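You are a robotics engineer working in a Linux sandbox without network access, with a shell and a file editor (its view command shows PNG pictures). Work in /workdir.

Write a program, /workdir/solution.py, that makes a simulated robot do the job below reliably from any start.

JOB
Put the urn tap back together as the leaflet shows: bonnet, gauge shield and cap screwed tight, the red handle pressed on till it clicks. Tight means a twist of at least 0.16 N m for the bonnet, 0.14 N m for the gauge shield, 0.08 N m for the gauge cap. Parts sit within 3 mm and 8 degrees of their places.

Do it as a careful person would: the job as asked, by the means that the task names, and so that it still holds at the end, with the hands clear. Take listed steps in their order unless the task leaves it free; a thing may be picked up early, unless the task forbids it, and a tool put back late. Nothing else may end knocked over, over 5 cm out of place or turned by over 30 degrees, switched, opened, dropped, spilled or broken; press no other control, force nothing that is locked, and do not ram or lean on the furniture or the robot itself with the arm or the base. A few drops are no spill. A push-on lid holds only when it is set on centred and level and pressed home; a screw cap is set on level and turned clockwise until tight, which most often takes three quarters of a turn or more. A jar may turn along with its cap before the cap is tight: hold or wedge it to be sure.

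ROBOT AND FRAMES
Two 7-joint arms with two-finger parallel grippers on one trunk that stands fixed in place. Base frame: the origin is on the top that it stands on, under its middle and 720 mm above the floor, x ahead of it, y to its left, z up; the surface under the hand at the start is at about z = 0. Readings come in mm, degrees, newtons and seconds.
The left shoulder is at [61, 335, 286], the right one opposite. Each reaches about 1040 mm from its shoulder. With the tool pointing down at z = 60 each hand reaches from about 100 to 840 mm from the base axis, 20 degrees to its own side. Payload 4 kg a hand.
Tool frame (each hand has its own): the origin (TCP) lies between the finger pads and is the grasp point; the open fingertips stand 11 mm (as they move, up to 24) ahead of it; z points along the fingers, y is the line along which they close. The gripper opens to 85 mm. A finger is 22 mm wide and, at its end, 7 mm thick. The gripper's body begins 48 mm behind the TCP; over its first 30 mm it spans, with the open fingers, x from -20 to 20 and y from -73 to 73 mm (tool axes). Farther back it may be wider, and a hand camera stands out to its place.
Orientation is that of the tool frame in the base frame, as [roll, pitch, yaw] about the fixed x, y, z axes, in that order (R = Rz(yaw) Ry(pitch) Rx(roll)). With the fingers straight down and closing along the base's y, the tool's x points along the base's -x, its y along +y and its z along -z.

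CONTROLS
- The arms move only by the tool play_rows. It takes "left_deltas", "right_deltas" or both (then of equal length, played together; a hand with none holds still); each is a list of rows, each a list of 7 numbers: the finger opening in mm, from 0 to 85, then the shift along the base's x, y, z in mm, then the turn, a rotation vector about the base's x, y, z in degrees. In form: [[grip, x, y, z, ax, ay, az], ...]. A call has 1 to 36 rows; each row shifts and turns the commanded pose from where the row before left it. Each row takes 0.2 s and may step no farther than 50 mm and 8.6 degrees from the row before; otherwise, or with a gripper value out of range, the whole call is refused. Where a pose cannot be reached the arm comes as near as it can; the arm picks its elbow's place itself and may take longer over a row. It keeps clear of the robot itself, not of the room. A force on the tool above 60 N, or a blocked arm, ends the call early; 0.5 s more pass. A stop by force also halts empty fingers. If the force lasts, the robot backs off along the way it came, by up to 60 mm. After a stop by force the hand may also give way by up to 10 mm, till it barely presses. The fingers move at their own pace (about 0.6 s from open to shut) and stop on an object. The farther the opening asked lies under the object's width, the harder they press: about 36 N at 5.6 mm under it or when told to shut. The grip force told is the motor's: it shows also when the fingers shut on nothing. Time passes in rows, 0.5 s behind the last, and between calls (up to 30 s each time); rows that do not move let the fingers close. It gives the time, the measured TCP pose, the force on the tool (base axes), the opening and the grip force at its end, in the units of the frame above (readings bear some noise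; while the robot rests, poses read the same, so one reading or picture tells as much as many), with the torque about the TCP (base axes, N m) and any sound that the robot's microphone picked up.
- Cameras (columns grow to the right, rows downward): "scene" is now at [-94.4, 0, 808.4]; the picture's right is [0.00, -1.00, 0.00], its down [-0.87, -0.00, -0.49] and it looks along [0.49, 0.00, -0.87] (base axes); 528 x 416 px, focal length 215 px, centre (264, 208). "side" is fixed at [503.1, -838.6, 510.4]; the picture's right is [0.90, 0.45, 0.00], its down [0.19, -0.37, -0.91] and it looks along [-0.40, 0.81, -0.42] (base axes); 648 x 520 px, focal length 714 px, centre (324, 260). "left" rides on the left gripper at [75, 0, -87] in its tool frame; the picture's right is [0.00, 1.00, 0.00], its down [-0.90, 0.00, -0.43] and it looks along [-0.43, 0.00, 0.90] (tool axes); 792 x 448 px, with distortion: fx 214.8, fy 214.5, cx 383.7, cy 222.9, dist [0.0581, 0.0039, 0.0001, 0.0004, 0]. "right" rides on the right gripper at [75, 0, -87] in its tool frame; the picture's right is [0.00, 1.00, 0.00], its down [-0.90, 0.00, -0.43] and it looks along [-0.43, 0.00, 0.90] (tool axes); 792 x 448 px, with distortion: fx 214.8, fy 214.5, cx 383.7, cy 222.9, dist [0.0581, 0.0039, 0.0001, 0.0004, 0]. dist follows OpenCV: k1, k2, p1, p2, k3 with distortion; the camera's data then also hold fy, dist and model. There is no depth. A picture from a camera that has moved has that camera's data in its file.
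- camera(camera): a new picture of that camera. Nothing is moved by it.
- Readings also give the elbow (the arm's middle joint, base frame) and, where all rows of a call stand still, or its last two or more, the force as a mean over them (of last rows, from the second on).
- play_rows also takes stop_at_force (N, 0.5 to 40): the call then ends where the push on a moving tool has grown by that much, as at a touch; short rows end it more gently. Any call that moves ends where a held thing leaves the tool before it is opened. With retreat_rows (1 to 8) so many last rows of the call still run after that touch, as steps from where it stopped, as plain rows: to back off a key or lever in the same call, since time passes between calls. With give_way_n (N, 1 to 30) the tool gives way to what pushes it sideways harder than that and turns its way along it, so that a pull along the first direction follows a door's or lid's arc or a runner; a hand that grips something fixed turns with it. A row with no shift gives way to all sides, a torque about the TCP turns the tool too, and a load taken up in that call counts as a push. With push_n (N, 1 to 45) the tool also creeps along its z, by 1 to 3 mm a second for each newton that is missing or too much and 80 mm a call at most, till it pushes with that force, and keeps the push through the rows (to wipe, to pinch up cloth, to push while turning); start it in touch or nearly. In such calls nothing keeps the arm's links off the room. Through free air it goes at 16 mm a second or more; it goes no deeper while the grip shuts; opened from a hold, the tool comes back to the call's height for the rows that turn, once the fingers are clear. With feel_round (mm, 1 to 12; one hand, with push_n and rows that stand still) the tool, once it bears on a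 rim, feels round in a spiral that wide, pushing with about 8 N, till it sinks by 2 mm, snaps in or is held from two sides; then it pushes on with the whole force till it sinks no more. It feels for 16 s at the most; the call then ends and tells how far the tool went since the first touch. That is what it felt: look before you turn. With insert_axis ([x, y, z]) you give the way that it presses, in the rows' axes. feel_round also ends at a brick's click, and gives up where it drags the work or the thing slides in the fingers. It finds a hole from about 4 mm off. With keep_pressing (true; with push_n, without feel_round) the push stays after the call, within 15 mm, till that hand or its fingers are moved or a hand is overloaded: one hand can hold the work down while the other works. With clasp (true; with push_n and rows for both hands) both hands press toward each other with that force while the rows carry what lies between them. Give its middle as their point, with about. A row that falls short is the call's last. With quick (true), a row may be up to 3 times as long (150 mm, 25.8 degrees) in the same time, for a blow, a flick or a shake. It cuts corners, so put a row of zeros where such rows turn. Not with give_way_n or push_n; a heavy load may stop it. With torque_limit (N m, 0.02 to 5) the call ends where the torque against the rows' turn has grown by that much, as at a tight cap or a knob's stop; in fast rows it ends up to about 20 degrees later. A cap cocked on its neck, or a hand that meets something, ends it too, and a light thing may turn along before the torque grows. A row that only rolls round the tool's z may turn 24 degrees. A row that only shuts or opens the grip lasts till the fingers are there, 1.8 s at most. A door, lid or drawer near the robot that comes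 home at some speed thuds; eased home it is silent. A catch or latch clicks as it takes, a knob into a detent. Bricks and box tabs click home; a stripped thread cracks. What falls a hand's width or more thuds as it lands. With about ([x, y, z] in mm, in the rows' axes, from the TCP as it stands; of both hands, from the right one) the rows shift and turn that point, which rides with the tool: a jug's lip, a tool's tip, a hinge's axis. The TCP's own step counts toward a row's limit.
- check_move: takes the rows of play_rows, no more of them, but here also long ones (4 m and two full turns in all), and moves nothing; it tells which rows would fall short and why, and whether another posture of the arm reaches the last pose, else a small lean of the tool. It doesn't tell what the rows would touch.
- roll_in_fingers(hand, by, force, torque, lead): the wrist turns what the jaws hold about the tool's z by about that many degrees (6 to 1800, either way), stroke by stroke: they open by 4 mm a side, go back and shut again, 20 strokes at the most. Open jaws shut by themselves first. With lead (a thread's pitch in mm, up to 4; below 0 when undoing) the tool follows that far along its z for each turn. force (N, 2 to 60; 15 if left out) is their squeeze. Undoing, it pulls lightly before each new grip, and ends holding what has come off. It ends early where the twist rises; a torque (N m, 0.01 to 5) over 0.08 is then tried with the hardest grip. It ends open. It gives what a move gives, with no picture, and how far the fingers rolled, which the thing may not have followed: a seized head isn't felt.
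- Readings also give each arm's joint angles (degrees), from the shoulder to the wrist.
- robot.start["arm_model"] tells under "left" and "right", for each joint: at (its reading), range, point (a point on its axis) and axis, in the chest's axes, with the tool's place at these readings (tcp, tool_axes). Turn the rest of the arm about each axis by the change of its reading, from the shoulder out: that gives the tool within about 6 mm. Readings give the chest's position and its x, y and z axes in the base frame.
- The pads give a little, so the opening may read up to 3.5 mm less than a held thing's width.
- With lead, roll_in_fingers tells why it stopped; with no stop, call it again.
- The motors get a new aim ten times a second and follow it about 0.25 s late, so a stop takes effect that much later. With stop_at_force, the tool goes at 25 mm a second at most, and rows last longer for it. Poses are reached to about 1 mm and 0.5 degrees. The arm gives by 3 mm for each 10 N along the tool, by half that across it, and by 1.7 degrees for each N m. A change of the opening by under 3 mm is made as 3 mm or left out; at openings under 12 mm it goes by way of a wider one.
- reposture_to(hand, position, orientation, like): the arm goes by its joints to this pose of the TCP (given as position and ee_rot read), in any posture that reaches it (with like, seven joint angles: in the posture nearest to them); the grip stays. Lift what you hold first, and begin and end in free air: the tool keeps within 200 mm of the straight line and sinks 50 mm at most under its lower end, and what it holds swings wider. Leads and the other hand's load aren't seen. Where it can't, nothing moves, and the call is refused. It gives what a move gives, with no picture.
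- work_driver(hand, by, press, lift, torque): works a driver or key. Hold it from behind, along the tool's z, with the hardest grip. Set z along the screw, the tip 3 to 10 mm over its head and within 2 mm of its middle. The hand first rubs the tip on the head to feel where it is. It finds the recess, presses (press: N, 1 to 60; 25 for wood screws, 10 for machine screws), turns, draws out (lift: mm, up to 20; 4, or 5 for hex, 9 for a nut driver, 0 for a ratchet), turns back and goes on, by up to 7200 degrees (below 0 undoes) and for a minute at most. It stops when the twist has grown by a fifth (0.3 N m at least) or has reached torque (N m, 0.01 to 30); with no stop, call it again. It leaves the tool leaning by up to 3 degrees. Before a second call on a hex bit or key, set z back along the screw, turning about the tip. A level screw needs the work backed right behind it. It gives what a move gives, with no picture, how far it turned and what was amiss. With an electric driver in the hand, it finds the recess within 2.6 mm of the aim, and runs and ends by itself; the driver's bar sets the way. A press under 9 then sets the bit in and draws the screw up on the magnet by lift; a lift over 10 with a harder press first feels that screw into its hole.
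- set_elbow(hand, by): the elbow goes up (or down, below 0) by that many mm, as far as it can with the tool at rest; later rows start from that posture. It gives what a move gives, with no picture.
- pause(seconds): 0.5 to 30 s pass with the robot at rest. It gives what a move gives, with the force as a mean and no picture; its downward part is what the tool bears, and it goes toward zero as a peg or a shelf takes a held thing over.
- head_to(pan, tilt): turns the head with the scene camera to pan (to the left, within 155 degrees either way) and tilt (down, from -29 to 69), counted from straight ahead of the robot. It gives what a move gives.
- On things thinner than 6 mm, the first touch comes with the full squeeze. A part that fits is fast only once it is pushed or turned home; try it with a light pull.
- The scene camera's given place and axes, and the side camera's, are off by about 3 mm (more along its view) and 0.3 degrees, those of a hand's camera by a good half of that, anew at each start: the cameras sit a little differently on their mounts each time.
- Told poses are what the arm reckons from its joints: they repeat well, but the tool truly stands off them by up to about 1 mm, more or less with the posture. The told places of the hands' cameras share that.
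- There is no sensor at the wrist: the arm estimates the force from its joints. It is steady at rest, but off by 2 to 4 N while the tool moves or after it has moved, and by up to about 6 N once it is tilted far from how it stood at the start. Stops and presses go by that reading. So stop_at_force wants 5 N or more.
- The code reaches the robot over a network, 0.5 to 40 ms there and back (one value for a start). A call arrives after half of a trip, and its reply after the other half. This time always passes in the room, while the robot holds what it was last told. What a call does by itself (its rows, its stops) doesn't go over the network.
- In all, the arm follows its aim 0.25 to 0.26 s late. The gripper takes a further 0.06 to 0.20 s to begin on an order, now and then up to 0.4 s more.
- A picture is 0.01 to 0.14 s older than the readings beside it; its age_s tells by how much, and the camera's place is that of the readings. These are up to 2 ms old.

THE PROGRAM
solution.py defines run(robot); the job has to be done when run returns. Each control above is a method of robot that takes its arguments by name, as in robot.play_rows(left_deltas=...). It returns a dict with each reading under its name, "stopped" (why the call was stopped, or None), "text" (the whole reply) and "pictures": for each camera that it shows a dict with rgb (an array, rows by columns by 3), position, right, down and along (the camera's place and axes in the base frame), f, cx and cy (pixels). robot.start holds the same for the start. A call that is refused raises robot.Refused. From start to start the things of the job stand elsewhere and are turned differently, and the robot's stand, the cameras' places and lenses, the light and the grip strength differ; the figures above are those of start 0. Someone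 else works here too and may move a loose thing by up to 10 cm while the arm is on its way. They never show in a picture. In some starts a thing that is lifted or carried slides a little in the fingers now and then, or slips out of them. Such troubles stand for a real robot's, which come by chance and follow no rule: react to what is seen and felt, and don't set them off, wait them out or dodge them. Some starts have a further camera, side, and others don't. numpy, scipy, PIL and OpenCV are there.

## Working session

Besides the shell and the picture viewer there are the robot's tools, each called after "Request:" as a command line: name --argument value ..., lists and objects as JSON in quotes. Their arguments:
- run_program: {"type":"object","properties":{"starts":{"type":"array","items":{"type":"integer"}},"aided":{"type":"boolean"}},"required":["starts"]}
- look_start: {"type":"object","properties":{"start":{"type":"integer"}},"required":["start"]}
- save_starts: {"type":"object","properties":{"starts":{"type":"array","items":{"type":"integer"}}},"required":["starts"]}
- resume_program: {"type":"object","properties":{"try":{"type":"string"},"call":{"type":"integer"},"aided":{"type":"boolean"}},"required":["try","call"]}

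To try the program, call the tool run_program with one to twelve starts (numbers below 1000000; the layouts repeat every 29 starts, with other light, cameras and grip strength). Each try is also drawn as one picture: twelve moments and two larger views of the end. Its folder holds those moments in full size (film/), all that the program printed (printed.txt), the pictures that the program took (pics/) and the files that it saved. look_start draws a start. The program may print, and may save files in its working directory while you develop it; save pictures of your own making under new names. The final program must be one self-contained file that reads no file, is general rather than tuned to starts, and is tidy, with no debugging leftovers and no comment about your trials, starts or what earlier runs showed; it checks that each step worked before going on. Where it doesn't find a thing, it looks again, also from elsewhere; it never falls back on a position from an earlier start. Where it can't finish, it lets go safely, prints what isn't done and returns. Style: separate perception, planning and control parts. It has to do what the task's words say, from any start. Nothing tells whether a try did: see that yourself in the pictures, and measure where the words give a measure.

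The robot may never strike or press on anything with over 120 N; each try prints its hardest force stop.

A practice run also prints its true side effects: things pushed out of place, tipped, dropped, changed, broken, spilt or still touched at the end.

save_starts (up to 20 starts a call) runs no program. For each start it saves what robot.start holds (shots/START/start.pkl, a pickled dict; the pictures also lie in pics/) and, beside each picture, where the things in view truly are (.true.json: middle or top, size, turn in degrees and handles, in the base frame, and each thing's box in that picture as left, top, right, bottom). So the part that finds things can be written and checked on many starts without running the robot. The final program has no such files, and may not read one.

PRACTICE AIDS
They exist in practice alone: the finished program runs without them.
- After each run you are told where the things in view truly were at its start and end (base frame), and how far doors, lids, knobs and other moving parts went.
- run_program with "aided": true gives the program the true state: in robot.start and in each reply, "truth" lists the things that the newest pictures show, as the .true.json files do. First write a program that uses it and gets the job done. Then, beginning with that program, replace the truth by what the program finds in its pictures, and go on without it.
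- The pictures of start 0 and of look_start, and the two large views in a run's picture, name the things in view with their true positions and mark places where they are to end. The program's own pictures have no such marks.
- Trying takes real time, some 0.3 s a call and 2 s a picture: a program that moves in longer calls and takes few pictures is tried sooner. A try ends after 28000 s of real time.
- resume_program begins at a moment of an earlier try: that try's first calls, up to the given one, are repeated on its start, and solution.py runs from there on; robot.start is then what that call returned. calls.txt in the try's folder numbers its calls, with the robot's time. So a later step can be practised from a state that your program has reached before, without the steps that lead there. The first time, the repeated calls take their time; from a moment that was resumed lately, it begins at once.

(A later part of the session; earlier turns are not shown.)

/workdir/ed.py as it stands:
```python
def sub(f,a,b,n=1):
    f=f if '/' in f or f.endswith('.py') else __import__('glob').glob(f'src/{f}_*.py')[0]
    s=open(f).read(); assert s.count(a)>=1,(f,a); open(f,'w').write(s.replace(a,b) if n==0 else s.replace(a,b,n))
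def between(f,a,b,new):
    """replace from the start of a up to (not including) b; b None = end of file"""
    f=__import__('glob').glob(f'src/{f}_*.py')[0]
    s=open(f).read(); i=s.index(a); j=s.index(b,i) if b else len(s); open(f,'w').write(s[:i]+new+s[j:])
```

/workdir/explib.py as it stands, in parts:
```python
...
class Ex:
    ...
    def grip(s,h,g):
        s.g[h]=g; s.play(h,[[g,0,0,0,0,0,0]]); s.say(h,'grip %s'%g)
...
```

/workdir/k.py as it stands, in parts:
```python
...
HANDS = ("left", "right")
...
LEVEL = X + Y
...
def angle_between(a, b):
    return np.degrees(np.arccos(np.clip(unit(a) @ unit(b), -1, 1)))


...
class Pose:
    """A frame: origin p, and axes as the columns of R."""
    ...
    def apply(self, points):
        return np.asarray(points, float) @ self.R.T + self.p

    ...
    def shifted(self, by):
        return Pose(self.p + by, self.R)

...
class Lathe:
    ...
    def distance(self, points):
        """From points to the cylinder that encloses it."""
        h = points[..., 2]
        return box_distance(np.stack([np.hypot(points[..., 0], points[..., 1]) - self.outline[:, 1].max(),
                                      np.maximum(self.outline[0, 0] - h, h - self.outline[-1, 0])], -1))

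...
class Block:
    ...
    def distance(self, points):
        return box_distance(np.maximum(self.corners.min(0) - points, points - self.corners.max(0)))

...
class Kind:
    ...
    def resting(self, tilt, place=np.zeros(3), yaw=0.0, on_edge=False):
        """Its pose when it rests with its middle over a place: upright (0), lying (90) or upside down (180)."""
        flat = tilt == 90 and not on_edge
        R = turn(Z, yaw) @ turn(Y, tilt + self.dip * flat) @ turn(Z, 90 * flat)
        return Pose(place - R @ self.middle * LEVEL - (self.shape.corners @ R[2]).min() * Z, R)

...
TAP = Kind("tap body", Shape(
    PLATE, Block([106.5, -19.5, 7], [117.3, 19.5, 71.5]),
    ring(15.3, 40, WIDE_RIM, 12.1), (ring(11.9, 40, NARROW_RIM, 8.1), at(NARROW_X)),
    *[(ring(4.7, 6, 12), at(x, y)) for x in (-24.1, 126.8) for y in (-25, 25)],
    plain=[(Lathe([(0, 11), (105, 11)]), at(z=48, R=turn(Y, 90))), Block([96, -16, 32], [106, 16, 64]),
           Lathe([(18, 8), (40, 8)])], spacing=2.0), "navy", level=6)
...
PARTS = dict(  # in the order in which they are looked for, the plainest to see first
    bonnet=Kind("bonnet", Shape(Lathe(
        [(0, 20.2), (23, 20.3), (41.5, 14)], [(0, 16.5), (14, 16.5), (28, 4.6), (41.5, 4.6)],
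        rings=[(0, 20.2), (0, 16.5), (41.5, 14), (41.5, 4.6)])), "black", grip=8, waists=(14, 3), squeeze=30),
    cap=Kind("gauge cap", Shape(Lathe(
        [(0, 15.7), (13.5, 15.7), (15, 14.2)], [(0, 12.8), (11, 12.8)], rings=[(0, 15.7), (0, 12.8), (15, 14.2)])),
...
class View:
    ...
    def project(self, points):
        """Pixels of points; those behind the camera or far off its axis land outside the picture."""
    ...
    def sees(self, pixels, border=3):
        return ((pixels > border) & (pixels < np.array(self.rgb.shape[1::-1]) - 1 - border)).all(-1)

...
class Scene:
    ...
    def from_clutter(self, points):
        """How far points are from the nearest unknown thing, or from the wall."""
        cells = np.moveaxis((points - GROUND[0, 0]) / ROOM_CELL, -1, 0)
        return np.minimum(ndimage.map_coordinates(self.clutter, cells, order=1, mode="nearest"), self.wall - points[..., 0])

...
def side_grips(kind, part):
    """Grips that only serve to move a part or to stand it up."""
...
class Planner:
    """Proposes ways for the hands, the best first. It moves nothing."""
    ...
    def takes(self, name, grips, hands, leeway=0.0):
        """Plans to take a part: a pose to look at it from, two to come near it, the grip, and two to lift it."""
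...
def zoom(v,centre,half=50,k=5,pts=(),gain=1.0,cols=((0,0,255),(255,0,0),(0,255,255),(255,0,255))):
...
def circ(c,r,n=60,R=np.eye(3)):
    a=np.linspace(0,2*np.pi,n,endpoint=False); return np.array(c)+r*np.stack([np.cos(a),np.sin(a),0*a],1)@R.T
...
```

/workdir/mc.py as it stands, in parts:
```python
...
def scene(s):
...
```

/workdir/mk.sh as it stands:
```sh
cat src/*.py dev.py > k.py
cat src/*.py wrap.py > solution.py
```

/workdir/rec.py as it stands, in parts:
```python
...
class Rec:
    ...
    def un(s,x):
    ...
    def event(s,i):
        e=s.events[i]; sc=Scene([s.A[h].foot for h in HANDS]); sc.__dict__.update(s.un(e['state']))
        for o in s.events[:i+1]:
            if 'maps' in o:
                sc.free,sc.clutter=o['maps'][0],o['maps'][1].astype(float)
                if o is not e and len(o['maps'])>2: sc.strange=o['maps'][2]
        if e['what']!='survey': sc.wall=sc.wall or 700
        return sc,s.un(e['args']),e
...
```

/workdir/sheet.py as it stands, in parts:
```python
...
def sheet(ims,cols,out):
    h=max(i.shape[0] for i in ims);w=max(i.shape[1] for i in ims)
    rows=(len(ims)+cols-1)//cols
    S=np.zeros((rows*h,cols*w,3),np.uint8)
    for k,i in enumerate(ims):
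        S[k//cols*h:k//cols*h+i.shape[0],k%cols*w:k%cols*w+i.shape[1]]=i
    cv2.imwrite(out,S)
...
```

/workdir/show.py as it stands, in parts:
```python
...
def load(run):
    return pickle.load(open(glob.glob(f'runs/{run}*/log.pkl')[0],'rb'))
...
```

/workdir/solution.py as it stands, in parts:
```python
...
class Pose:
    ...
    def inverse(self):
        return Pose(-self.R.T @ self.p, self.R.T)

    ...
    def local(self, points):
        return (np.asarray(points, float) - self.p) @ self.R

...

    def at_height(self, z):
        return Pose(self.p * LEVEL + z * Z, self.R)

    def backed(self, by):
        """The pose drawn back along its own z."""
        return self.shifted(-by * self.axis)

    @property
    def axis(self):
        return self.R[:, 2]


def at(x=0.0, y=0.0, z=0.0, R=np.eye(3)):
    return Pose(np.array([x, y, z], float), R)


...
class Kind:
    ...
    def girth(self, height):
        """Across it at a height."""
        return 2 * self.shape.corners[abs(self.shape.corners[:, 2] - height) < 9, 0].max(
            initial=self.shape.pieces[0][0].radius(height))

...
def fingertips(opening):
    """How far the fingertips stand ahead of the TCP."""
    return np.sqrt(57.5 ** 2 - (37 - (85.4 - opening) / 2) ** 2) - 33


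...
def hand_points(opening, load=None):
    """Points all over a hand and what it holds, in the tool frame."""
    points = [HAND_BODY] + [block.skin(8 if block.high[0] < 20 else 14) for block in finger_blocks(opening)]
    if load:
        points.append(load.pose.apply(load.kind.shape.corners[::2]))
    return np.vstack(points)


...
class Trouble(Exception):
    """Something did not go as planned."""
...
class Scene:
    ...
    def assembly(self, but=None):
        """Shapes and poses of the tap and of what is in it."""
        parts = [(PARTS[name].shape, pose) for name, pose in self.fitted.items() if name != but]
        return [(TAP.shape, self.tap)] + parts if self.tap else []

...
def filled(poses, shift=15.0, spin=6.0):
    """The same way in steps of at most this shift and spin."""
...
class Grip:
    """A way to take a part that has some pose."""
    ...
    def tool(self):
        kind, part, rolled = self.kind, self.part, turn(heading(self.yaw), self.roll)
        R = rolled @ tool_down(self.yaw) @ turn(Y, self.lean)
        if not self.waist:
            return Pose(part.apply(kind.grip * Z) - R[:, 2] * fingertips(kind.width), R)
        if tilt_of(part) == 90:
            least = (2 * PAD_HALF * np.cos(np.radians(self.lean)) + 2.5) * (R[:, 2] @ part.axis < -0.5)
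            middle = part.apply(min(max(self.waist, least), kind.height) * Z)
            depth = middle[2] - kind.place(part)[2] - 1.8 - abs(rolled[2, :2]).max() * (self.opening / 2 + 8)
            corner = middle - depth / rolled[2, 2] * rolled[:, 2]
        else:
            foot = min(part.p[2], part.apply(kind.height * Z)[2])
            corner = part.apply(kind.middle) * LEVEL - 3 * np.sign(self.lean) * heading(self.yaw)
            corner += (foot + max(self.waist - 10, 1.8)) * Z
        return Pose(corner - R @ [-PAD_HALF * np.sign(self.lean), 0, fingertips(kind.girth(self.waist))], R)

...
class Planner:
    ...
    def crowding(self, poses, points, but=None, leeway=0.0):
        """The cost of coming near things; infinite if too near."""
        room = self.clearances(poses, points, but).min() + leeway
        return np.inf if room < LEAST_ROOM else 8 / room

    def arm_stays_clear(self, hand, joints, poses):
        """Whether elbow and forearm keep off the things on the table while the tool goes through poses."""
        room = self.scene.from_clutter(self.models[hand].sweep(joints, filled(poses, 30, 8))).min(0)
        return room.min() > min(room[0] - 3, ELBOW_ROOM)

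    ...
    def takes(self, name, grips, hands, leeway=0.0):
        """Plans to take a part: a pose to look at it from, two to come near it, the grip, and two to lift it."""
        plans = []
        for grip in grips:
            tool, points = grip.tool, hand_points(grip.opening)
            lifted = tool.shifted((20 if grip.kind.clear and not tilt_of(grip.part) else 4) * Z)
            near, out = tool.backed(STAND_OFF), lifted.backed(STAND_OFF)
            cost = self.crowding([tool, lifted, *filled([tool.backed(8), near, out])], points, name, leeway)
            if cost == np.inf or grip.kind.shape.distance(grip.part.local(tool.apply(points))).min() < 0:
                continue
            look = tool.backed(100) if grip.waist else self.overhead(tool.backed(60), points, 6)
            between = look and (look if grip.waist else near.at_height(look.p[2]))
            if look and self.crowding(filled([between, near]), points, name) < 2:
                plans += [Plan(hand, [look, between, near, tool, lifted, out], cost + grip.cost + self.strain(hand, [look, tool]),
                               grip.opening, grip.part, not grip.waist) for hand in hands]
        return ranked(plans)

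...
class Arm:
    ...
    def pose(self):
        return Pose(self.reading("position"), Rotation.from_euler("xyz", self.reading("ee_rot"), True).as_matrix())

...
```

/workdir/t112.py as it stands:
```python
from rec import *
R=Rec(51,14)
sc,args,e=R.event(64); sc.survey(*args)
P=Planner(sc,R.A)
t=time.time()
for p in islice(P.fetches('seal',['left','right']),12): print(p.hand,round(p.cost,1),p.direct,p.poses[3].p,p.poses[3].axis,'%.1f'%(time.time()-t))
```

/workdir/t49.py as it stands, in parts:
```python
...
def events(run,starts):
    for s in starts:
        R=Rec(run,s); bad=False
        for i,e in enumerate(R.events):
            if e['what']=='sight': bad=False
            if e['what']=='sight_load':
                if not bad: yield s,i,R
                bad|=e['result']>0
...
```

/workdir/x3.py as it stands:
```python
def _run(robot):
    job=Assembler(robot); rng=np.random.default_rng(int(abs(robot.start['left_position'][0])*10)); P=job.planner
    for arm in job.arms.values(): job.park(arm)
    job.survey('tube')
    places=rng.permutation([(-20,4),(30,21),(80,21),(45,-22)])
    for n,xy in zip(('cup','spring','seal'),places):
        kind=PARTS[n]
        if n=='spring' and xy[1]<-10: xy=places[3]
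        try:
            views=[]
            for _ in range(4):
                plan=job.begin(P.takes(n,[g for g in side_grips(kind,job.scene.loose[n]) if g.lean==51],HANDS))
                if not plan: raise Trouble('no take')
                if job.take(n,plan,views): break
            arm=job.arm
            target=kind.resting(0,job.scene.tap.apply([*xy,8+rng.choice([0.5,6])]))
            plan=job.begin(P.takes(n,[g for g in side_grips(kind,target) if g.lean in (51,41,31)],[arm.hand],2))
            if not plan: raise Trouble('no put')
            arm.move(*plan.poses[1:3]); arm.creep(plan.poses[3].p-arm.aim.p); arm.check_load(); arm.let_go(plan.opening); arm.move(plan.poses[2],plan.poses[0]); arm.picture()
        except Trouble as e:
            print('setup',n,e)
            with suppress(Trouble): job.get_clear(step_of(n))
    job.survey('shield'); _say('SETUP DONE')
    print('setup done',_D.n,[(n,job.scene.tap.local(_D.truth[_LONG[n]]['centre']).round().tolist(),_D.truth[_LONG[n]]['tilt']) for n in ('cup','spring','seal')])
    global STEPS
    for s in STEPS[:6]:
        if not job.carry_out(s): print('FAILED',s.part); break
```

```bash
cd /workdir && grep -B14 -A12 "TROUBLE in take the fingers met" runs/055_start14/trace.txt | sed 's/array//' | cut -c1-200; grep -B6 "no put" runs/055_start1/trace.txt | head; cat > t114.py <<'EOF'
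from rec import *
R=Rec(55,1)
sc,args,e=R.event(1)
P=Planner(sc,R.A)
for n,tilt in (('seal',0),('cup',0),('seal',90)):
  for xy in [(-20,4),(-12,4),(30,21),(80,21),(45,-22),(30,0),(0,22)]:
    kind=PARTS[n]; part=sc.loose[n]=kind.resting(tilt,sc.tap.apply([*xy,8]),30)
    out=[]
    for lee in (0,3.5,7):
        pl=P.takes(n,side_grips(kind,part),HANDS,lee); out.append((len(pl),sorted({int(round(angle_between(p.poses[3].axis,-Z))) for p in pl})))
        if pl: break
    print(n,tilt,xy,out,flush=True)
EOF
python3 t114.py
```

```text
276  421.7 l play (29, ([107.5, 619.6,   0. ]))  -> [300.2 673.4 229.7] F [ 0.5  0.3 -0.6] w 25.3 0.1 q [-54, 19, 2, 98, -1, 63, 1]   
277  423.8 l play (8, ([  0.,   0., 100.]))  -> [300.6 673.  329.8] F [-0.1 -0.6  0. ] w 25.3 0.0 q [-53, 15, 3, 85, -1, 80, 1]   
278  425.0 r play (1, ([0., 0., 0.]))  -> [ 301.1 -674.5  330.2] F [ 1.3 -1.8 -2. ] w 54.4 0.0 q [-57, 15, -2, 85, 0, 80, 0]   
280  432.9 r play (36, ([ 43.7, 806.7,   0. ]))  -> [344.9 132.5 330.4] F [ 1.8 -1.  -0.5] w 54.4 0.1 q [40, 38, -40, 56, 23, 93, -12]   
281  434.4 r play (5, ([-117.3,   70.3,    0. ]))  -> [227.9 202.9 330.2] F [ 2.5 -0.7  0.2] w 54.4 0.1 q [56, 40, -41, 52, 26, 95, -12]   
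282  438.5 r play (18, ([  -0.8,    0.6, -239.2]))  -> [226.7 203.3  90.8] F [ 1.5 -1.1  0. ] w 54.4 0.1 q [53, 52, -37, 78, 33, 61, -21]   
282  438.5 >> take right cost 1.2 lean 0
283  438.5 PIC 46 right
283  438.5 E32 SIGHT 0.3s bonnet [246.3 275.7  21. ] tilt 0 yaw -0 TRUE [246.0, 276.0, 21.0] tilt 0 (n283)
284  440.8 r play (7, ([ 19.9,  72.2, -14.9]))  -> [247.  275.7  76.2] F [ 0.  -2.6 -1.4] w 54.4 0.1 q [59, 61, -36, 59, 33, 69, -16]   
285  440.8 PIC 47 right
285  440.8 E33 SIGHT 0.9s bonnet [246.2 275.8  20.5] tilt 0 yaw -0 TRUE [246.0, 276.0, 21.0] tilt 0 (n285)
286  442.5 r play (1, ([-0.1,  0.1, -0.5]))  -> [246.9 275.8  76.3] F [ 0.  -2.6 -1.4] w 54.4 0.1 q [59, 61, -36, 59, 33, 69, -16]   
287  445.7 r play (15, ([  0.,   0., -45.])) {'stop_at_force': 6.0} -> [246.6 275.4  40.7] F [ 0.7  1.5 -1.3] w 54.4 0.0 q [59, 63, -34, 60, 34, 65, -16] stopped in row 14 (right hand): the force on t
287  445.7 !! TROUBLE in take the fingers met something on their way to it
287  445.7 !! TROUBLE in assemble the fingers met something on their way to it
287  445.7 >> recover 
288  446.5 r play (1, ([0., 0., 0.]))  -> [246.5 275.2  40.3] F [ 0.8  1.5 -1.3] w 54.4 0.0 q [59, 63, -34, 60, 34, 65, -16]   
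289  447.6 r play (3, ([ 0. , -0.3, 45. ]))  -> [246.7 275.2  86.2] F [0.4 1.8 0.9] w 54.4 0.1 q [59, 60, -35, 59, 32, 70, -15]   
289  447.6 >> assemble =================== bonnet
291  449.6 r play (3, ([-19.8, -71.8,   0. ]))  -> [226.2 202.8  85.3] F [ 2.5 -0.2 -1.3] w 54.4 0.1 q [54, 51, -35, 79, 32, 60, -20]   
292  450.5 r play (2, ([0. , 0. , 4.7]))  -> [226.7 202.6  90.3] F [ 1.8  0.  -2.3] w 54.4 0.1 q [54, 51, -35, 78, 31, 60, -20]   
292  450.5 >> take right cost 1.2 lean 0
293  450.5 PIC 48 right
293  450.5 E34 SIGHT 0.3s bonnet [246.4 275.4  20.9] tilt 0 yaw -0 TRUE [246.0, 276.0, 21.0] tilt 0 (n293)
294  452.8 r play (7, ([ 19.6,  72.1, -14.7]))  -> [246.3 275.1  75.4] F [0.5 0.6 1.1] w 54.4 0.1 q [59, 61, -35, 58, 33, 69, -16]   
295  452.8 PIC 49 right
seal 0 (-20, 4) [(0, []), (5, [29, 31, 39, 41])]
seal 0 (-12, 4) [(0, []), (7, [39, 41, 51])]
seal 0 (30, 21) [(0, []), (2, [31])]
seal 0 (80, 21) [(0, []), (0, []), (4, [31])]
seal 0 (45, -22) [(0, []), (0, []), (2, [39, 41])]
seal 0 (30, 0) [(0, []), (2, [9])]
seal 0 (0, 22) [(0, []), (4, [31])]
cup 0 (-20, 4) [(0, []), (16, [1, 11, 19, 21, 29, 31, 39, 41])]
cup 0 (-12, 4) [(0, []), (7, [19, 29, 31, 39, 41])]
cup 0 (30, 21) [(0, []), (0, []), (4, [31])]
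cup 0 (80, 21) [(0, []), (0, []), (2, [31])]
cup 0 (45, -22) [(0, []), (0, []), (2, [21])]
cup 0 (30, 0) [(0, []), (6, [1, 9, 11])]
cup 0 (0, 22) [(0, []), (14, [19, 21, 29, 31, 41])]
seal 90 (-20, 4) [(0, []), (0, []), (0, [])]
seal 90 (-12, 4) [(0, []), (0, []), (0, [])]
seal 90 (30, 21) [(0, []), (0, []), (0, [])]
seal 90 (80, 21) [(0, []), (0, []), (2, [40])]
seal 90 (45, -22) [(0, []), (0, []), (6, [40, 41, 50])]
seal 90 (30, 0) [(0, []), (0, []), (0, [])]
seal 90 (0, 22) [(0, []), (0, []), (22, [30, 31, 33, 40, 41, 42])]
```

```bash
cd /workdir && cat > t115.py <<'EOF'
from rec import *
ims=[]
for run,s,i in ((55,1,1),(55,2,1),(55,14,1),(55,12,1),(51,14,66),(51,53,1)):
    R=Rec(run,s) if (run,s)!=(51,14) else Rec(54,14)
    sc,args,e=R.event(i if (run,s)!=(51,14) else 1)
    g=np.moveaxis(np.mgrid[-150:250:1.,-150:150:1.,20:21],0,-1)[:,:,0]
    c=sc.from_clutter(sc.tap.apply(g)); t=TAP.shape.distance(g*LEVEL+3*Z)
    im=np.dstack([np.clip(c*4,0,255)]*3).astype(np.uint8); im[c<0]=(0,0,255); im[abs(t)<1]=(0,255,0)
    ims.append(im)
sheet(ims,3,'v/a.png')
EOF
python3 t115.py
```

```text
(no output)
```

View /workdir/v/a.png

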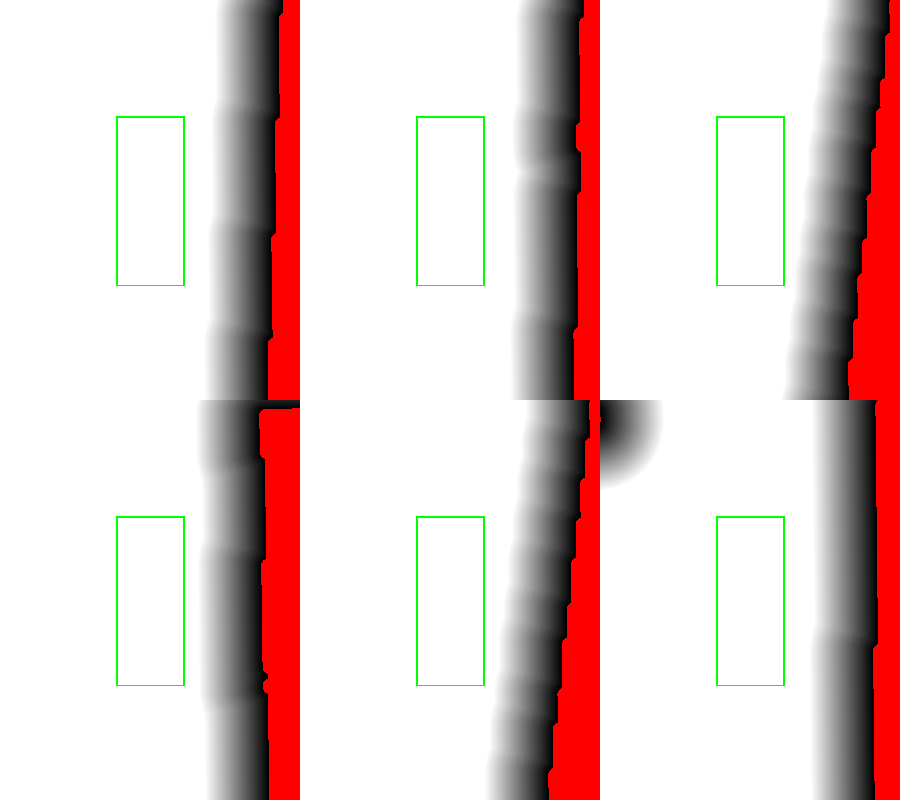

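```bash
cd /workdir && python3 - <<'EOF'
from ed import *
sub('i','''    @property
    def opening(self):
        return (self.kind.girth(self.waist) if self.waist else self.kind.width) + (9 if self.roll else 14)
''','''    @property
    def width(self):
        return self.kind.girth(self.waist) if self.waist else self.kind.width

    @property
    def opening(self):
        return self.width + (9 if self.roll else 14)
''')
sub('i','R[:, 2] * fingertips(kind.width), R)','R[:, 2] * fingertips(self.width), R)')
sub('i','fingertips(kind.girth(self.waist))], R)','fingertips(self.width)], R)')
sub('i','''    def arm_stays_clear(''','''    def meets_tap(self, poses, points):
        """Whether points in the tool's frame touch the tap, which does not give way, in one of some poses."""
        placed = np.array([pose.apply(points) for pose in poses])
        return any(shape.distance(pose.local(placed)).min() < 1 for shape, pose in self.scene.assembly())

    def arm_stays_clear(''')
sub('i','''            cost = self.crowding([tool, lifted, *filled([tool.backed(8), near, out])], points, name, leeway)
            if cost == np.inf or grip.kind.shape.distance(grip.part.local(tool.apply(points))).min() < 0:
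                continue
''','''            way = [tool, lifted, *filled([tool.backed(8), near, out])]
            cost = self.crowding(way, points, name, leeway)
            if (cost == np.inf or grip.kind.shape.distance(grip.part.local(tool.apply(points))).min() < 0
                    or leeway and self.meets_tap(way, np.vstack([points, hand_points(grip.width)]))):
                continue
''')
sub('x3.py',"if g.lean==51]","if abs(g.lean) in (29,31)]")
sub('x3.py',"if g.lean in (51,41,31)],[arm.hand],2)","if abs(g.lean)in(29,31) and abs((g.tool.inverse()@target).axis@arm.load.pose.axis)>0.99],[arm.hand],3.5)")
sub('x3.py',"places=rng.permutation([(-20,4),(30,21),(80,21),(45,-22)])","places=[(-23,2),(35,25),(70,-25),0] if rng.random()<0.5 else [(40,-24),(-24,0),(35,25),0]")
sub('x3.py',"if n=='spring' and xy[1]<-10: xy=places[3]","")
sub('x3.py',"[g for g in side_grips(kind,job.scene.loose[n]) if abs(g.lean) in (29,31)],HANDS)","[g for g in side_grips(kind,job.scene.loose[n]) if g.lean==lean],[best.hand])")
sub('x3.py',"            views=[]\n","""            views=[]
            target=kind.resting(0,job.scene.tap.apply([*xy,9]))
            best=(P.takes(n,side_grips(kind,target),HANDS,3.5) or [None])[0]
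            if not best: raise Trouble('no plan')
            ax=(best.poses[3].inverse()@target).axis
            lean=min(range(-59,72,10),key=lambda l:angle_between((Grip(kind,target,0,l,0,5).tool.inverse()@target).axis,ax))
""")
sub('x3.py',"            target=kind.resting(0,job.scene.tap.apply([*xy,8+rng.choice([0.5,6])]))\n","")
sub('x3.py',"if abs(g.lean)in(29,31) and abs((g.tool.inverse()@target).axis@arm.load.pose.axis)>0.99]","if g.lean==lean]")
EOF
sh mk.sh; cat x3.py >> solution.py; python3 t114.py; python3 t112.py | head -3
```

```text
seal 0 (-20, 4) [(0, []), (0, []), (0, [])]
seal 0 (-12, 4) [(0, []), (0, []), (0, [])]
seal 0 (30, 21) [(0, []), (2, [31])]
seal 0 (80, 21) [(0, []), (0, []), (0, [])]
seal 0 (45, -22) [(0, []), (0, []), (0, [])]
seal 0 (30, 0) [(0, []), (0, []), (0, [])]
seal 0 (0, 22) [(0, []), (0, []), (0, [])]
cup 0 (-20, 4) [(0, []), (0, []), (0, [])]
cup 0 (-12, 4) [(0, []), (0, []), (0, [])]
cup 0 (30, 21) [(0, []), (0, []), (0, [])]
cup 0 (80, 21) [(0, []), (0, []), (0, [])]
cup 0 (45, -22) [(0, []), (0, []), (0, [])]
cup 0 (30, 0) [(0, []), (0, []), (0, [])]
cup 0 (0, 22) [(0, []), (2, [31])]
seal 90 (-20, 4) [(0, []), (0, []), (0, [])]
seal 90 (-12, 4) [(0, []), (0, []), (0, [])]
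seal 90 (30, 21) [(0, []), (0, []), (0, [])]
seal 90 (80, 21) [(0, []), (0, []), (0, [])]
seal 90 (45, -22) [(0, []), (0, []), (0, [])]
seal 90 (30, 0) [(0, []), (0, []), (0, [])]
seal 90 (0, 22) [(0, []), (0, []), (0, [])]
```

Request:
run_program --starts '[14,1,2,12]' --aided true

```text
start 14: the program ran to its end; ended at 1051 s after 615 calls; force stops 0; side effects: none; picture: runs/056_start14/film.png
truly, at the start (base frame, mm): seat cup middle [181.0, -235.0, 11.0], turned 41.0 degrees; valve stem middle [437.0, 236.0, 26.0], turned 137.0 degrees; valve spring middle [213.0, -293.0, 8.0], turned 91.0 degrees; gauge seal middle [288.0, -327.0, 4.0], turned 72.0 degrees; sight tube middle [290.0, 125.0, 54.0], turned -79.0 degrees; bonnet middle [246.0, 276.0, 21.0], turned -94.0 degrees; tap handle middle [111.0, -56.0, 9.0], turned 151.0 degrees; gauge shield middle [97.0, 89.0, 14.0], turned -171.0 degrees; gauge cap middle [144.0, -289.0, 8.0], turned -53.0 degrees; leaflet middle [445.0, -82.0, 133.0], turned -97.0 degrees; thrust washer middle [335.0, -468.0, 3.0], turned -91.0 degrees; spacer bush middle [335.0, -403.0, 8.0], turned -91.0 degrees; wash jet middle [267.0, -454.0, 17.0], turned -91.0 degrees; leaflet middle [505.0, -710.0, 133.0], turned -91.0 degrees; wash jet middle [267.0, -410.0, 17.0], turned -91.0 degrees; wash jet middle [222.0, -453.0, 17.0], turned -91.0 degrees
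truly, at the end (base frame, mm): seat cup middle [230.0, -13.0, 69.0], turned -91.0 degrees; valve spring middle [230.0, -12.0, 92.0], turned 120.0 degrees; gauge seal middle [229.0, -79.0, 70.0], turned 149.0 degrees; sight tube middle [290.0, 125.0, 54.0], turned -79.0 degrees; bonnet middle [230.0, -12.0, 85.0], turned 157.0 degrees; tap handle middle [230.0, -12.0, 132.0], turned 89.0 degrees; gauge shield middle [97.0, 89.0, 14.0], turned -171.0 degrees; gauge cap middle [144.0, -289.0, 8.0], turned -53.0 degrees; leaflet middle [445.0, -82.0, 133.0], turned -97.0 degrees; wash jet middle [177.0, -409.0, 17.0], turned -91.0 degrees; wash jet middle [222.0, -409.0, 17.0], turned -91.0 degrees; wash jet middle [267.0, -410.0, 17.0], turned -91.0 degrees; jet block middle [222.0, -431.0, 8.0], turned -91.0 degrees; spacer bush middle [335.0, -403.0, 8.0], turned -91.0 degrees; wash jet middle [177.0, -453.0, 17.0], turned -91.0 degrees; wash jet middle [222.0, -453.0, 17.0], turned -91.0 degrees
setup spring no plan
setup done 124 [('cup', [40.0, -24.0, 19.0], 0), ('spring', [281.0, -13.0, 8.0], 0), ('seal', [35.0, 24.0, 12.0], 0)]
bonnet: it has slipped out of the fingers
calls 615 t 1051.3 cpu 119

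start 1: the program ran to its end; ended at 851 s after 523 calls; force stops 0; side effects: none; picture: runs/056_start1/film.png
truly, at the start (base frame, mm): seat cup middle [139.0, -278.0, 11.0], turned 48.0 degrees; valve stem middle [287.0, 371.0, 26.0], turned -9.0 degrees; valve spring middle [188.0, -254.0, 8.0], turned -48.0 degrees; gauge seal middle [108.0, -183.0, 4.0], turned -5.0 degrees; sight tube middle [269.0, 217.0, 54.0], turned -83.0 degrees; bonnet middle [168.0, 145.0, 21.0], turned 90.0 degrees; tap handle middle [143.0, 291.0, 9.0], turned -16.0 degrees; gauge shield middle [66.0, 89.0, 14.0], turned 133.0 degrees; gauge cap middle [291.0, -220.0, 8.0], turned 3.0 degrees; spacer bush middle [336.0, -332.0, 8.0], turned -91.0 degrees; leaflet middle [452.0, 6.0, 133.0], turned -93.0 degrees; wash jet middle [267.0, -339.0, 17.0], turned -91.0 degrees; wash jet middle [267.0, -383.0, 17.0], turned -91.0 degrees; wash jet middle [222.0, -339.0, 17.0], turned -91.0 degrees; thrust washer middle [335.0, -397.0, 3.0], turned -91.0 degrees; wash jet middle [222.0, -383.0, 17.0], turned -91.0 degrees
truly, at the end (base frame, mm): seat cup middle [230.0, 60.0, 69.0], turned -80.0 degrees; valve stem middle [230.0, 60.0, 92.0], turned -71.0 degrees; valve spring middle [230.0, 61.0, 92.0], turned 149.0 degrees; gauge seal middle [230.0, -8.0, 70.0], turned -12.0 degrees; sight tube middle [269.0, 217.0, 54.0], turned -83.0 degrees; bonnet middle [230.0, 59.0, 85.0], turned 61.0 degrees; tap handle middle [230.0, 60.0, 132.0], turned -90.0 degrees; gauge shield middle [66.0, 89.0, 14.0], turned 133.0 degrees; gauge cap middle [291.0, -220.0, 8.0], turned 3.0 degrees; draining block middle [266.0, 242.0, 9.0], turned -83.0 degrees; leaflet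 middle [452.0, 6.0, 133.0], turned -93.0 degrees; leaflet middle [506.0, -639.0, 133.0], turned -91.0 degrees; wash arm middle [280.0, -636.0, 13.0], turned -91.0 degrees; rinse arm middle [352.0, -637.0, 10.0], turned -91.0 degrees; clean-out stopper middle [260.0, -933.0, 17.0], turned -91.0 degrees; nozzle block middle [216.0, -911.0, 8.0], turned -91.0 degrees
setup cup no take
setup seal no plan
setup done 98 [('cup', [338.0, -87.0, 11.0], 0), ('spring', [36.0, 26.0, 16.0], 0), ('seal', [243.0, -119.0, 4.0], 0)]
calls 523 t 850.7 cpu 92

start 2: the program ran to its end; ended at 1160 s after 689 calls; force stops 0; side effects: none; picture: runs/056_start2/film.png
truly, at the start (base frame, mm): seat cup middle [215.0, -286.0, 11.0], turned -13.0 degrees; valve stem middle [50.0, 244.0, 26.0], turned 76.0 degrees; valve spring middle [46.0, -108.0, 8.0], turned 123.0 degrees; gauge seal middle [229.0, -237.0, 4.0], turned 96.0 degrees; sight tube middle [199.0, 159.0, 54.0], turned -61.0 degrees; bonnet middle [96.0, -35.0, 21.0], turned 92.0 degrees; tap handle middle [137.0, 74.0, 9.0], turned 117.0 degrees; gauge shield middle [263.0, 309.0, 14.0], turned -37.0 degrees; gauge cap middle [120.0, -195.0, 8.0], turned 96.0 degrees; leaflet middle [454.0, -76.0, 133.0], turned -92.0 degrees; thrust washer middle [335.0, -468.0, 3.0], turned -91.0 degrees; wash jet middle [267.0, -454.0, 17.0], turned -91.0 degrees; spacer bush middle [336.0, -403.0, 8.0], turned -91.0 degrees; wash jet middle [268.0, -410.0, 17.0], turned -91.0 degrees; leaflet middle [506.0, -710.0, 133.0], turned -91.0 degrees; wash jet middle [222.0, -453.0, 17.0], turned -91.0 degrees
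truly, at the end (base frame, mm): seat cup middle [230.0, -11.0, 69.0], turned -47.0 degrees; valve stem middle [230.0, -11.0, 92.0], turned 89.0 degrees; valve spring middle [230.0, -10.0, 92.0], turned 165.0 degrees; gauge seal middle [229.0, -79.0, 70.0], turned 129.0 degrees; sight tube middle [199.0, 159.0, 54.0], turned -61.0 degrees; bonnet middle [230.0, -11.0, 85.0], turned 122.0 degrees; tap handle middle [230.0, -11.0, 132.0], turned 89.0 degrees; gauge shield middle [263.0, 309.0, 14.0], turned -37.0 degrees; gauge cap middle [120.0, -195.0, 8.0], turned 96.0 degrees; draining block middle [187.0, 181.0, 9.0], turned -61.0 degrees; leaflet middle [454.0, -76.0, 133.0], turned -92.0 degrees; leaflet middle [506.0, -710.0, 133.0], turned -91.0 degrees; wash arm middle [280.0, -707.0, 13.0], turned -91.0 degrees; rinse arm middle [352.0, -708.0, 10.0], turned -91.0 degrees; wash jet middle [267.0, -454.0, 17.0], turned -91.0 degrees; thrust washer middle [335.0, -468.0, 3.0], turned -91.0 degrees
setup spring no take
setup seal no take
setup done 110 [('cup', [-23.0, 2.0, 19.0], 0), ('spring', [99.0, -183.0, 8.0], 0), ('seal', [225.0, 2.0, 4.0], 0)]
calls 689 t 1160.1 cpu 145

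start 12: the program ran to its end; ended at 1061 s after 654 calls; force stops 0; side effects: none; picture: runs/056_start12/film.png
truly, at the start (base frame, mm): seat cup middle [138.0, -130.0, 11.0], turned -77.0 degrees; valve stem middle [356.0, 450.0, 26.0], turned -38.0 degrees; valve spring middle [287.0, -160.0, 8.0], turned 149.0 degrees; gauge seal middle [218.0, 185.0, 4.0], turned -39.0 degrees; sight tube middle [250.0, 269.0, 54.0], turned -75.0 degrees; bonnet middle [109.0, 4.0, 21.0], turned -168.0 degrees; tap handle middle [160.0, 375.0, 9.0], turned 63.0 degrees; gauge shield middle [380.0, 340.0, 14.0], turned -60.0 degrees; gauge cap middle [315.0, -198.0, 8.0], turned 146.0 degrees; leaflet middle [477.0, 22.0, 133.0], turned -89.0 degrees; draining block middle [243.0, 293.0, 9.0], turned -75.0 degrees; spacer bush middle [371.0, -297.0, 8.0], turned -91.0 degrees; wash jet middle [303.0, -304.0, 17.0], turned -91.0 degrees; wash jet middle [258.0, -303.0, 17.0], turned -91.0 degrees; wash jet middle [302.0, -348.0, 17.0], turned -91.0 degrees; thrust washer middle [370.0, -362.0, 3.0], turned -91.0 degrees
truly, at the end (base frame, mm): seat cup middle [265.0, 95.0, 69.0], turned -131.0 degrees; valve stem middle [265.0, 94.0, 92.0], turned -100.0 degrees; valve spring middle [266.0, 94.0, 92.0], turned -33.0 degrees; gauge seal middle [265.0, 27.0, 70.0], turned 157.0 degrees; sight tube middle [250.0, 269.0, 54.0], turned -75.0 degrees; bonnet middle [266.0, 95.0, 85.0], turned -137.0 degrees; tap handle middle [265.0, 94.0, 132.0], turned 89.0 degrees; gauge shield middle [380.0, 340.0, 14.0], turned -60.0 degrees; gauge cap middle [315.0, -198.0, 8.0], turned 146.0 degrees; leaflet middle [477.0, 22.0, 133.0], turned -89.0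 degrees; wash jet middle [213.0, -303.0, 17.0], turned -91.0 degrees; wash jet middle [258.0, -303.0, 17.0], turned -91.0 degrees; wash jet middle [303.0, -304.0, 17.0], turned -91.0 degrees; folded blue t-shirt middle [195.0, 648.0, 31.0], turned -89.0 degrees; jet block middle [258.0, -325.0, 8.0], turned -91.0 degrees; spacer bush middle [371.0, -297.0, 8.0], turned -91.0 degrees
setup done 146 [('cup', [-25.0, 2.0, 19.0], 0), ('spring', [35.0, 25.0, 16.0], 0), ('seal', [70.0, -26.0, 12.0], 0)]
tap handle: it has slipped out of the fingers
calls 654 t 1061.0 cpu 113
```

```bash
cd /workdir && cat > t116.py <<'EOF'
from rec import *
R=Rec(55,1)
sc,args,e=R.event(1)
P=Planner(sc,R.A)
for n,tilt in (('seal',0),('cup',0),('seal',90),('cap',0)):
  for xy in [(-20,4),(-12,4),(30,21),(80,21),(45,-22),(30,0),(0,22)]:
    kind=PARTS[n]; part=kind.resting(tilt,np.array([*xy,8.]),30)
    out=[]
    for g in side_grips(kind,part)[::1 if not tilt else 3]:
        pts=np.vstack([hand_points(g.opening),hand_points(g.width)]); t=g.tool
        W=np.array([p.apply(pts) for p in (t,t.shifted(4*Z),t.backed(20))])
        if W[...,2].min()<0: continue
        d=[pc.distance(ps.local(W)).min() for pc,ps in TAP.shape.pieces]
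        out.append((round(float(min(d)),1),int(np.argmin(d)),int(g.yaw),g.lean))
    out.sort(reverse=True)
    print(n,tilt,xy,sum(o[0]>1 for o in out),sum(o[0]>-1 for o in out),sorted([o for o in out if o[0]>1],key=lambda o:abs(o[3]))[:4] or out[:3],flush=True)
R=Rec(56,12)
vs=[R.un(v) for e in R.events if e['what']=='sight' and e['args'][0]=='cup' for v in e['args'][1][-1:]]
tap=Pose(*R.events[-1]['state']['tap'][1:])
sheet([zoom(v,tap.apply([0,0,30]),50,4,[tap.apply(np.vstack([circ([0,0,18],8,30),circ([0,0,40],8,30),circ([0,0,40],15.3,30)]))]) for v in vs if v.sees(v.project(tap.apply([0,0,30])))][:6],3,'v/a.png')
EOF
python3 t116.py
```

```text
seal 0 (-20, 4) 5 15 [(1.9, 5, 165, -49), (1.9, 5, 345, 51), (2.0, 10, 315, 61), (1.7, 5, 345, 61)]
seal 0 (-12, 4) 0 1 [(-0.0, 10, 345, 61), (-1.5, 10, 345, 51), (-1.5, 10, 330, 61)]
seal 0 (30, 21) 13 21 [(1.1, 2, 270, 31), (2.0, 2, 90, -39), (1.7, 3, 75, -39), (2.9, 2, 270, 41)]
seal 0 (80, 21) 3 10 [(1.2, 9, 105, -49), (2.1, 8, 300, 61), (1.5, 9, 285, 61)]
seal 0 (45, -22) 15 19 [(1.3, 2, 270, -29), (2.9, 3, 90, 31), (3.3, 0, 270, -39), (3.3, 0, 90, 41)]
seal 0 (30, 0) 0 0 [(-4.0, 8, 180, 11), (-4.0, 8, 0, 1), (-4.4, 8, 255, 61)]
seal 0 (0, 22) 7 17 [(1.9, 10, 75, -49), (2.4, 5, 255, 51), (1.1, 10, 300, 51), (1.1, 10, 240, 51)]
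cup 0 (-20, 4) 10 19 [(1.9, 2, 165, -39), (1.5, 2, 345, 41), (1.2, 10, 0, 41), (2.3, 2, 165, -49)]
cup 0 (-12, 4) 0 5 [(0.2, 2, 345, 61), (0.1, 2, 165, -49), (-0.1, 2, 345, 51)]
cup 0 (30, 21) 4 11 [(1.1, 2, 90, -49), (1.9, 2, 270, 51), (2.3, 2, 270, 61), (1.9, 8, 255, 61)]
cup 0 (80, 21) 1 2 [(1.4, 9, 285, 61)]
cup 0 (45, -22) 11 16 [(1.2, 2, 270, -29), (2.2, 3, 90, 31), (2.1, 3, 270, -39), (2.3, 3, 90, 41)]
cup 0 (30, 0) 0 1 [(-0.9, 2, 180, 11), (-1.0, 3, 0, 1), (-1.8, 2, 0, -9)]
cup 0 (0, 22) 15 22 [(1.7, 2, 90, -29), (2.2, 5, 270, 31), (2.2, 5, 90, -39), (2.2, 5, 270, 41)]
seal 90 (-20, 4) 0 2 [(0.6, 10, 29, 60), (-0.0, 2, 29, 60), (-2.6, 10, 210, -50)]
seal 90 (-12, 4) 0 0 [(-5.1, 10, 210, -50), (-5.1, 2, 29, 50), (-5.4, 10, 210, -40)]
seal 90 (30, 21) 0 0 [(-6.6, 8, 210, -10), (-8.0, 3, 210, 50), (-9.2, 8, 29, -30)]
seal 90 (80, 21) 0 0 [(-5.2, 1, 210, 60), (-5.5, 8, 210, 60), (-5.5, 8, 210, 50)]
seal 90 (45, -22) 0 0 [(-7.4, 8, 210, 10), (-7.9, 2, 29, 60), (-8.5, 2, 210, -50)]
seal 90 (30, 0) 0 0 [(-9.0, 8, 29, 10), (-9.5, 8, 29, 0), (-9.7, 8, 29, 0)]
seal 90 (0, 22) 0 0 [(-6.6, 2, 29, 60), (-7.7, 2, 29, -30), (-8.3, 8, 29, -50)]
cap 0 (-20, 4) 15 28 [(1.5, 4, 165, -29), (1.1, 2, 150, -29), (1.7, 4, 345, 31), (1.6, 2, 330, 31)]
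cap 0 (-12, 4) 7 26 [(3.0, 2, 150, -49), (1.7, 2, 180, -49), (3.3, 0, 330, 51), (2.3, 2, 0, 51)]
cap 0 (30, 21) 6 9 [(2.9, 10, 90, -49), (1.7, 3, 75, -49), (3.3, 0, 270, 51), (2.6, 3, 255, 51)]
cap 0 (80, 21) 1 4 [(1.6, 1, 285, 61)]
cap 0 (45, -22) 13 14 [(1.1, 9, 270, -29), (2.4, 2, 90, 31), (3.3, 0, 270, -39), (3.3, 0, 90, 41)]
cap 0 (30, 0) 0 1 [(-0.1, 2, 0, -9), (-1.0, 3, 0, 1), (-1.2, 3, 180, 11)]
cap 0 (0, 22) 6 18 [(1.5, 8, 255, 41), (1.6, 5, 75, -49), (1.6, 5, 255, 51), (1.5, 10, 300, 51)]
```

View /workdir/v/a.png

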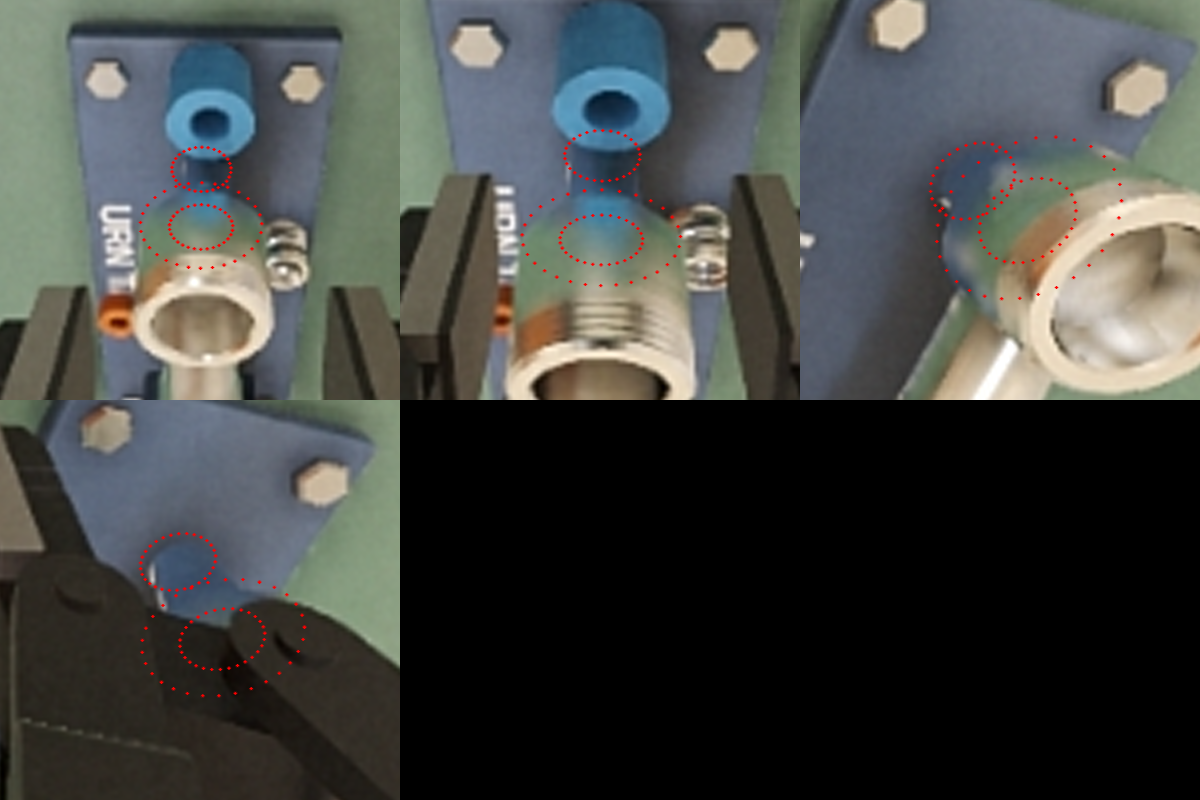

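```bash
cd /workdir && python3 - <<'EOF'
from ed import *
sub('i','shape.distance(pose.local(placed)).min() < 1 for','shape.distance(pose.local(placed)).min() < 0 for')
EOF
sh mk.sh; cp -r src src_bak_057
```

```text
(no output)
```

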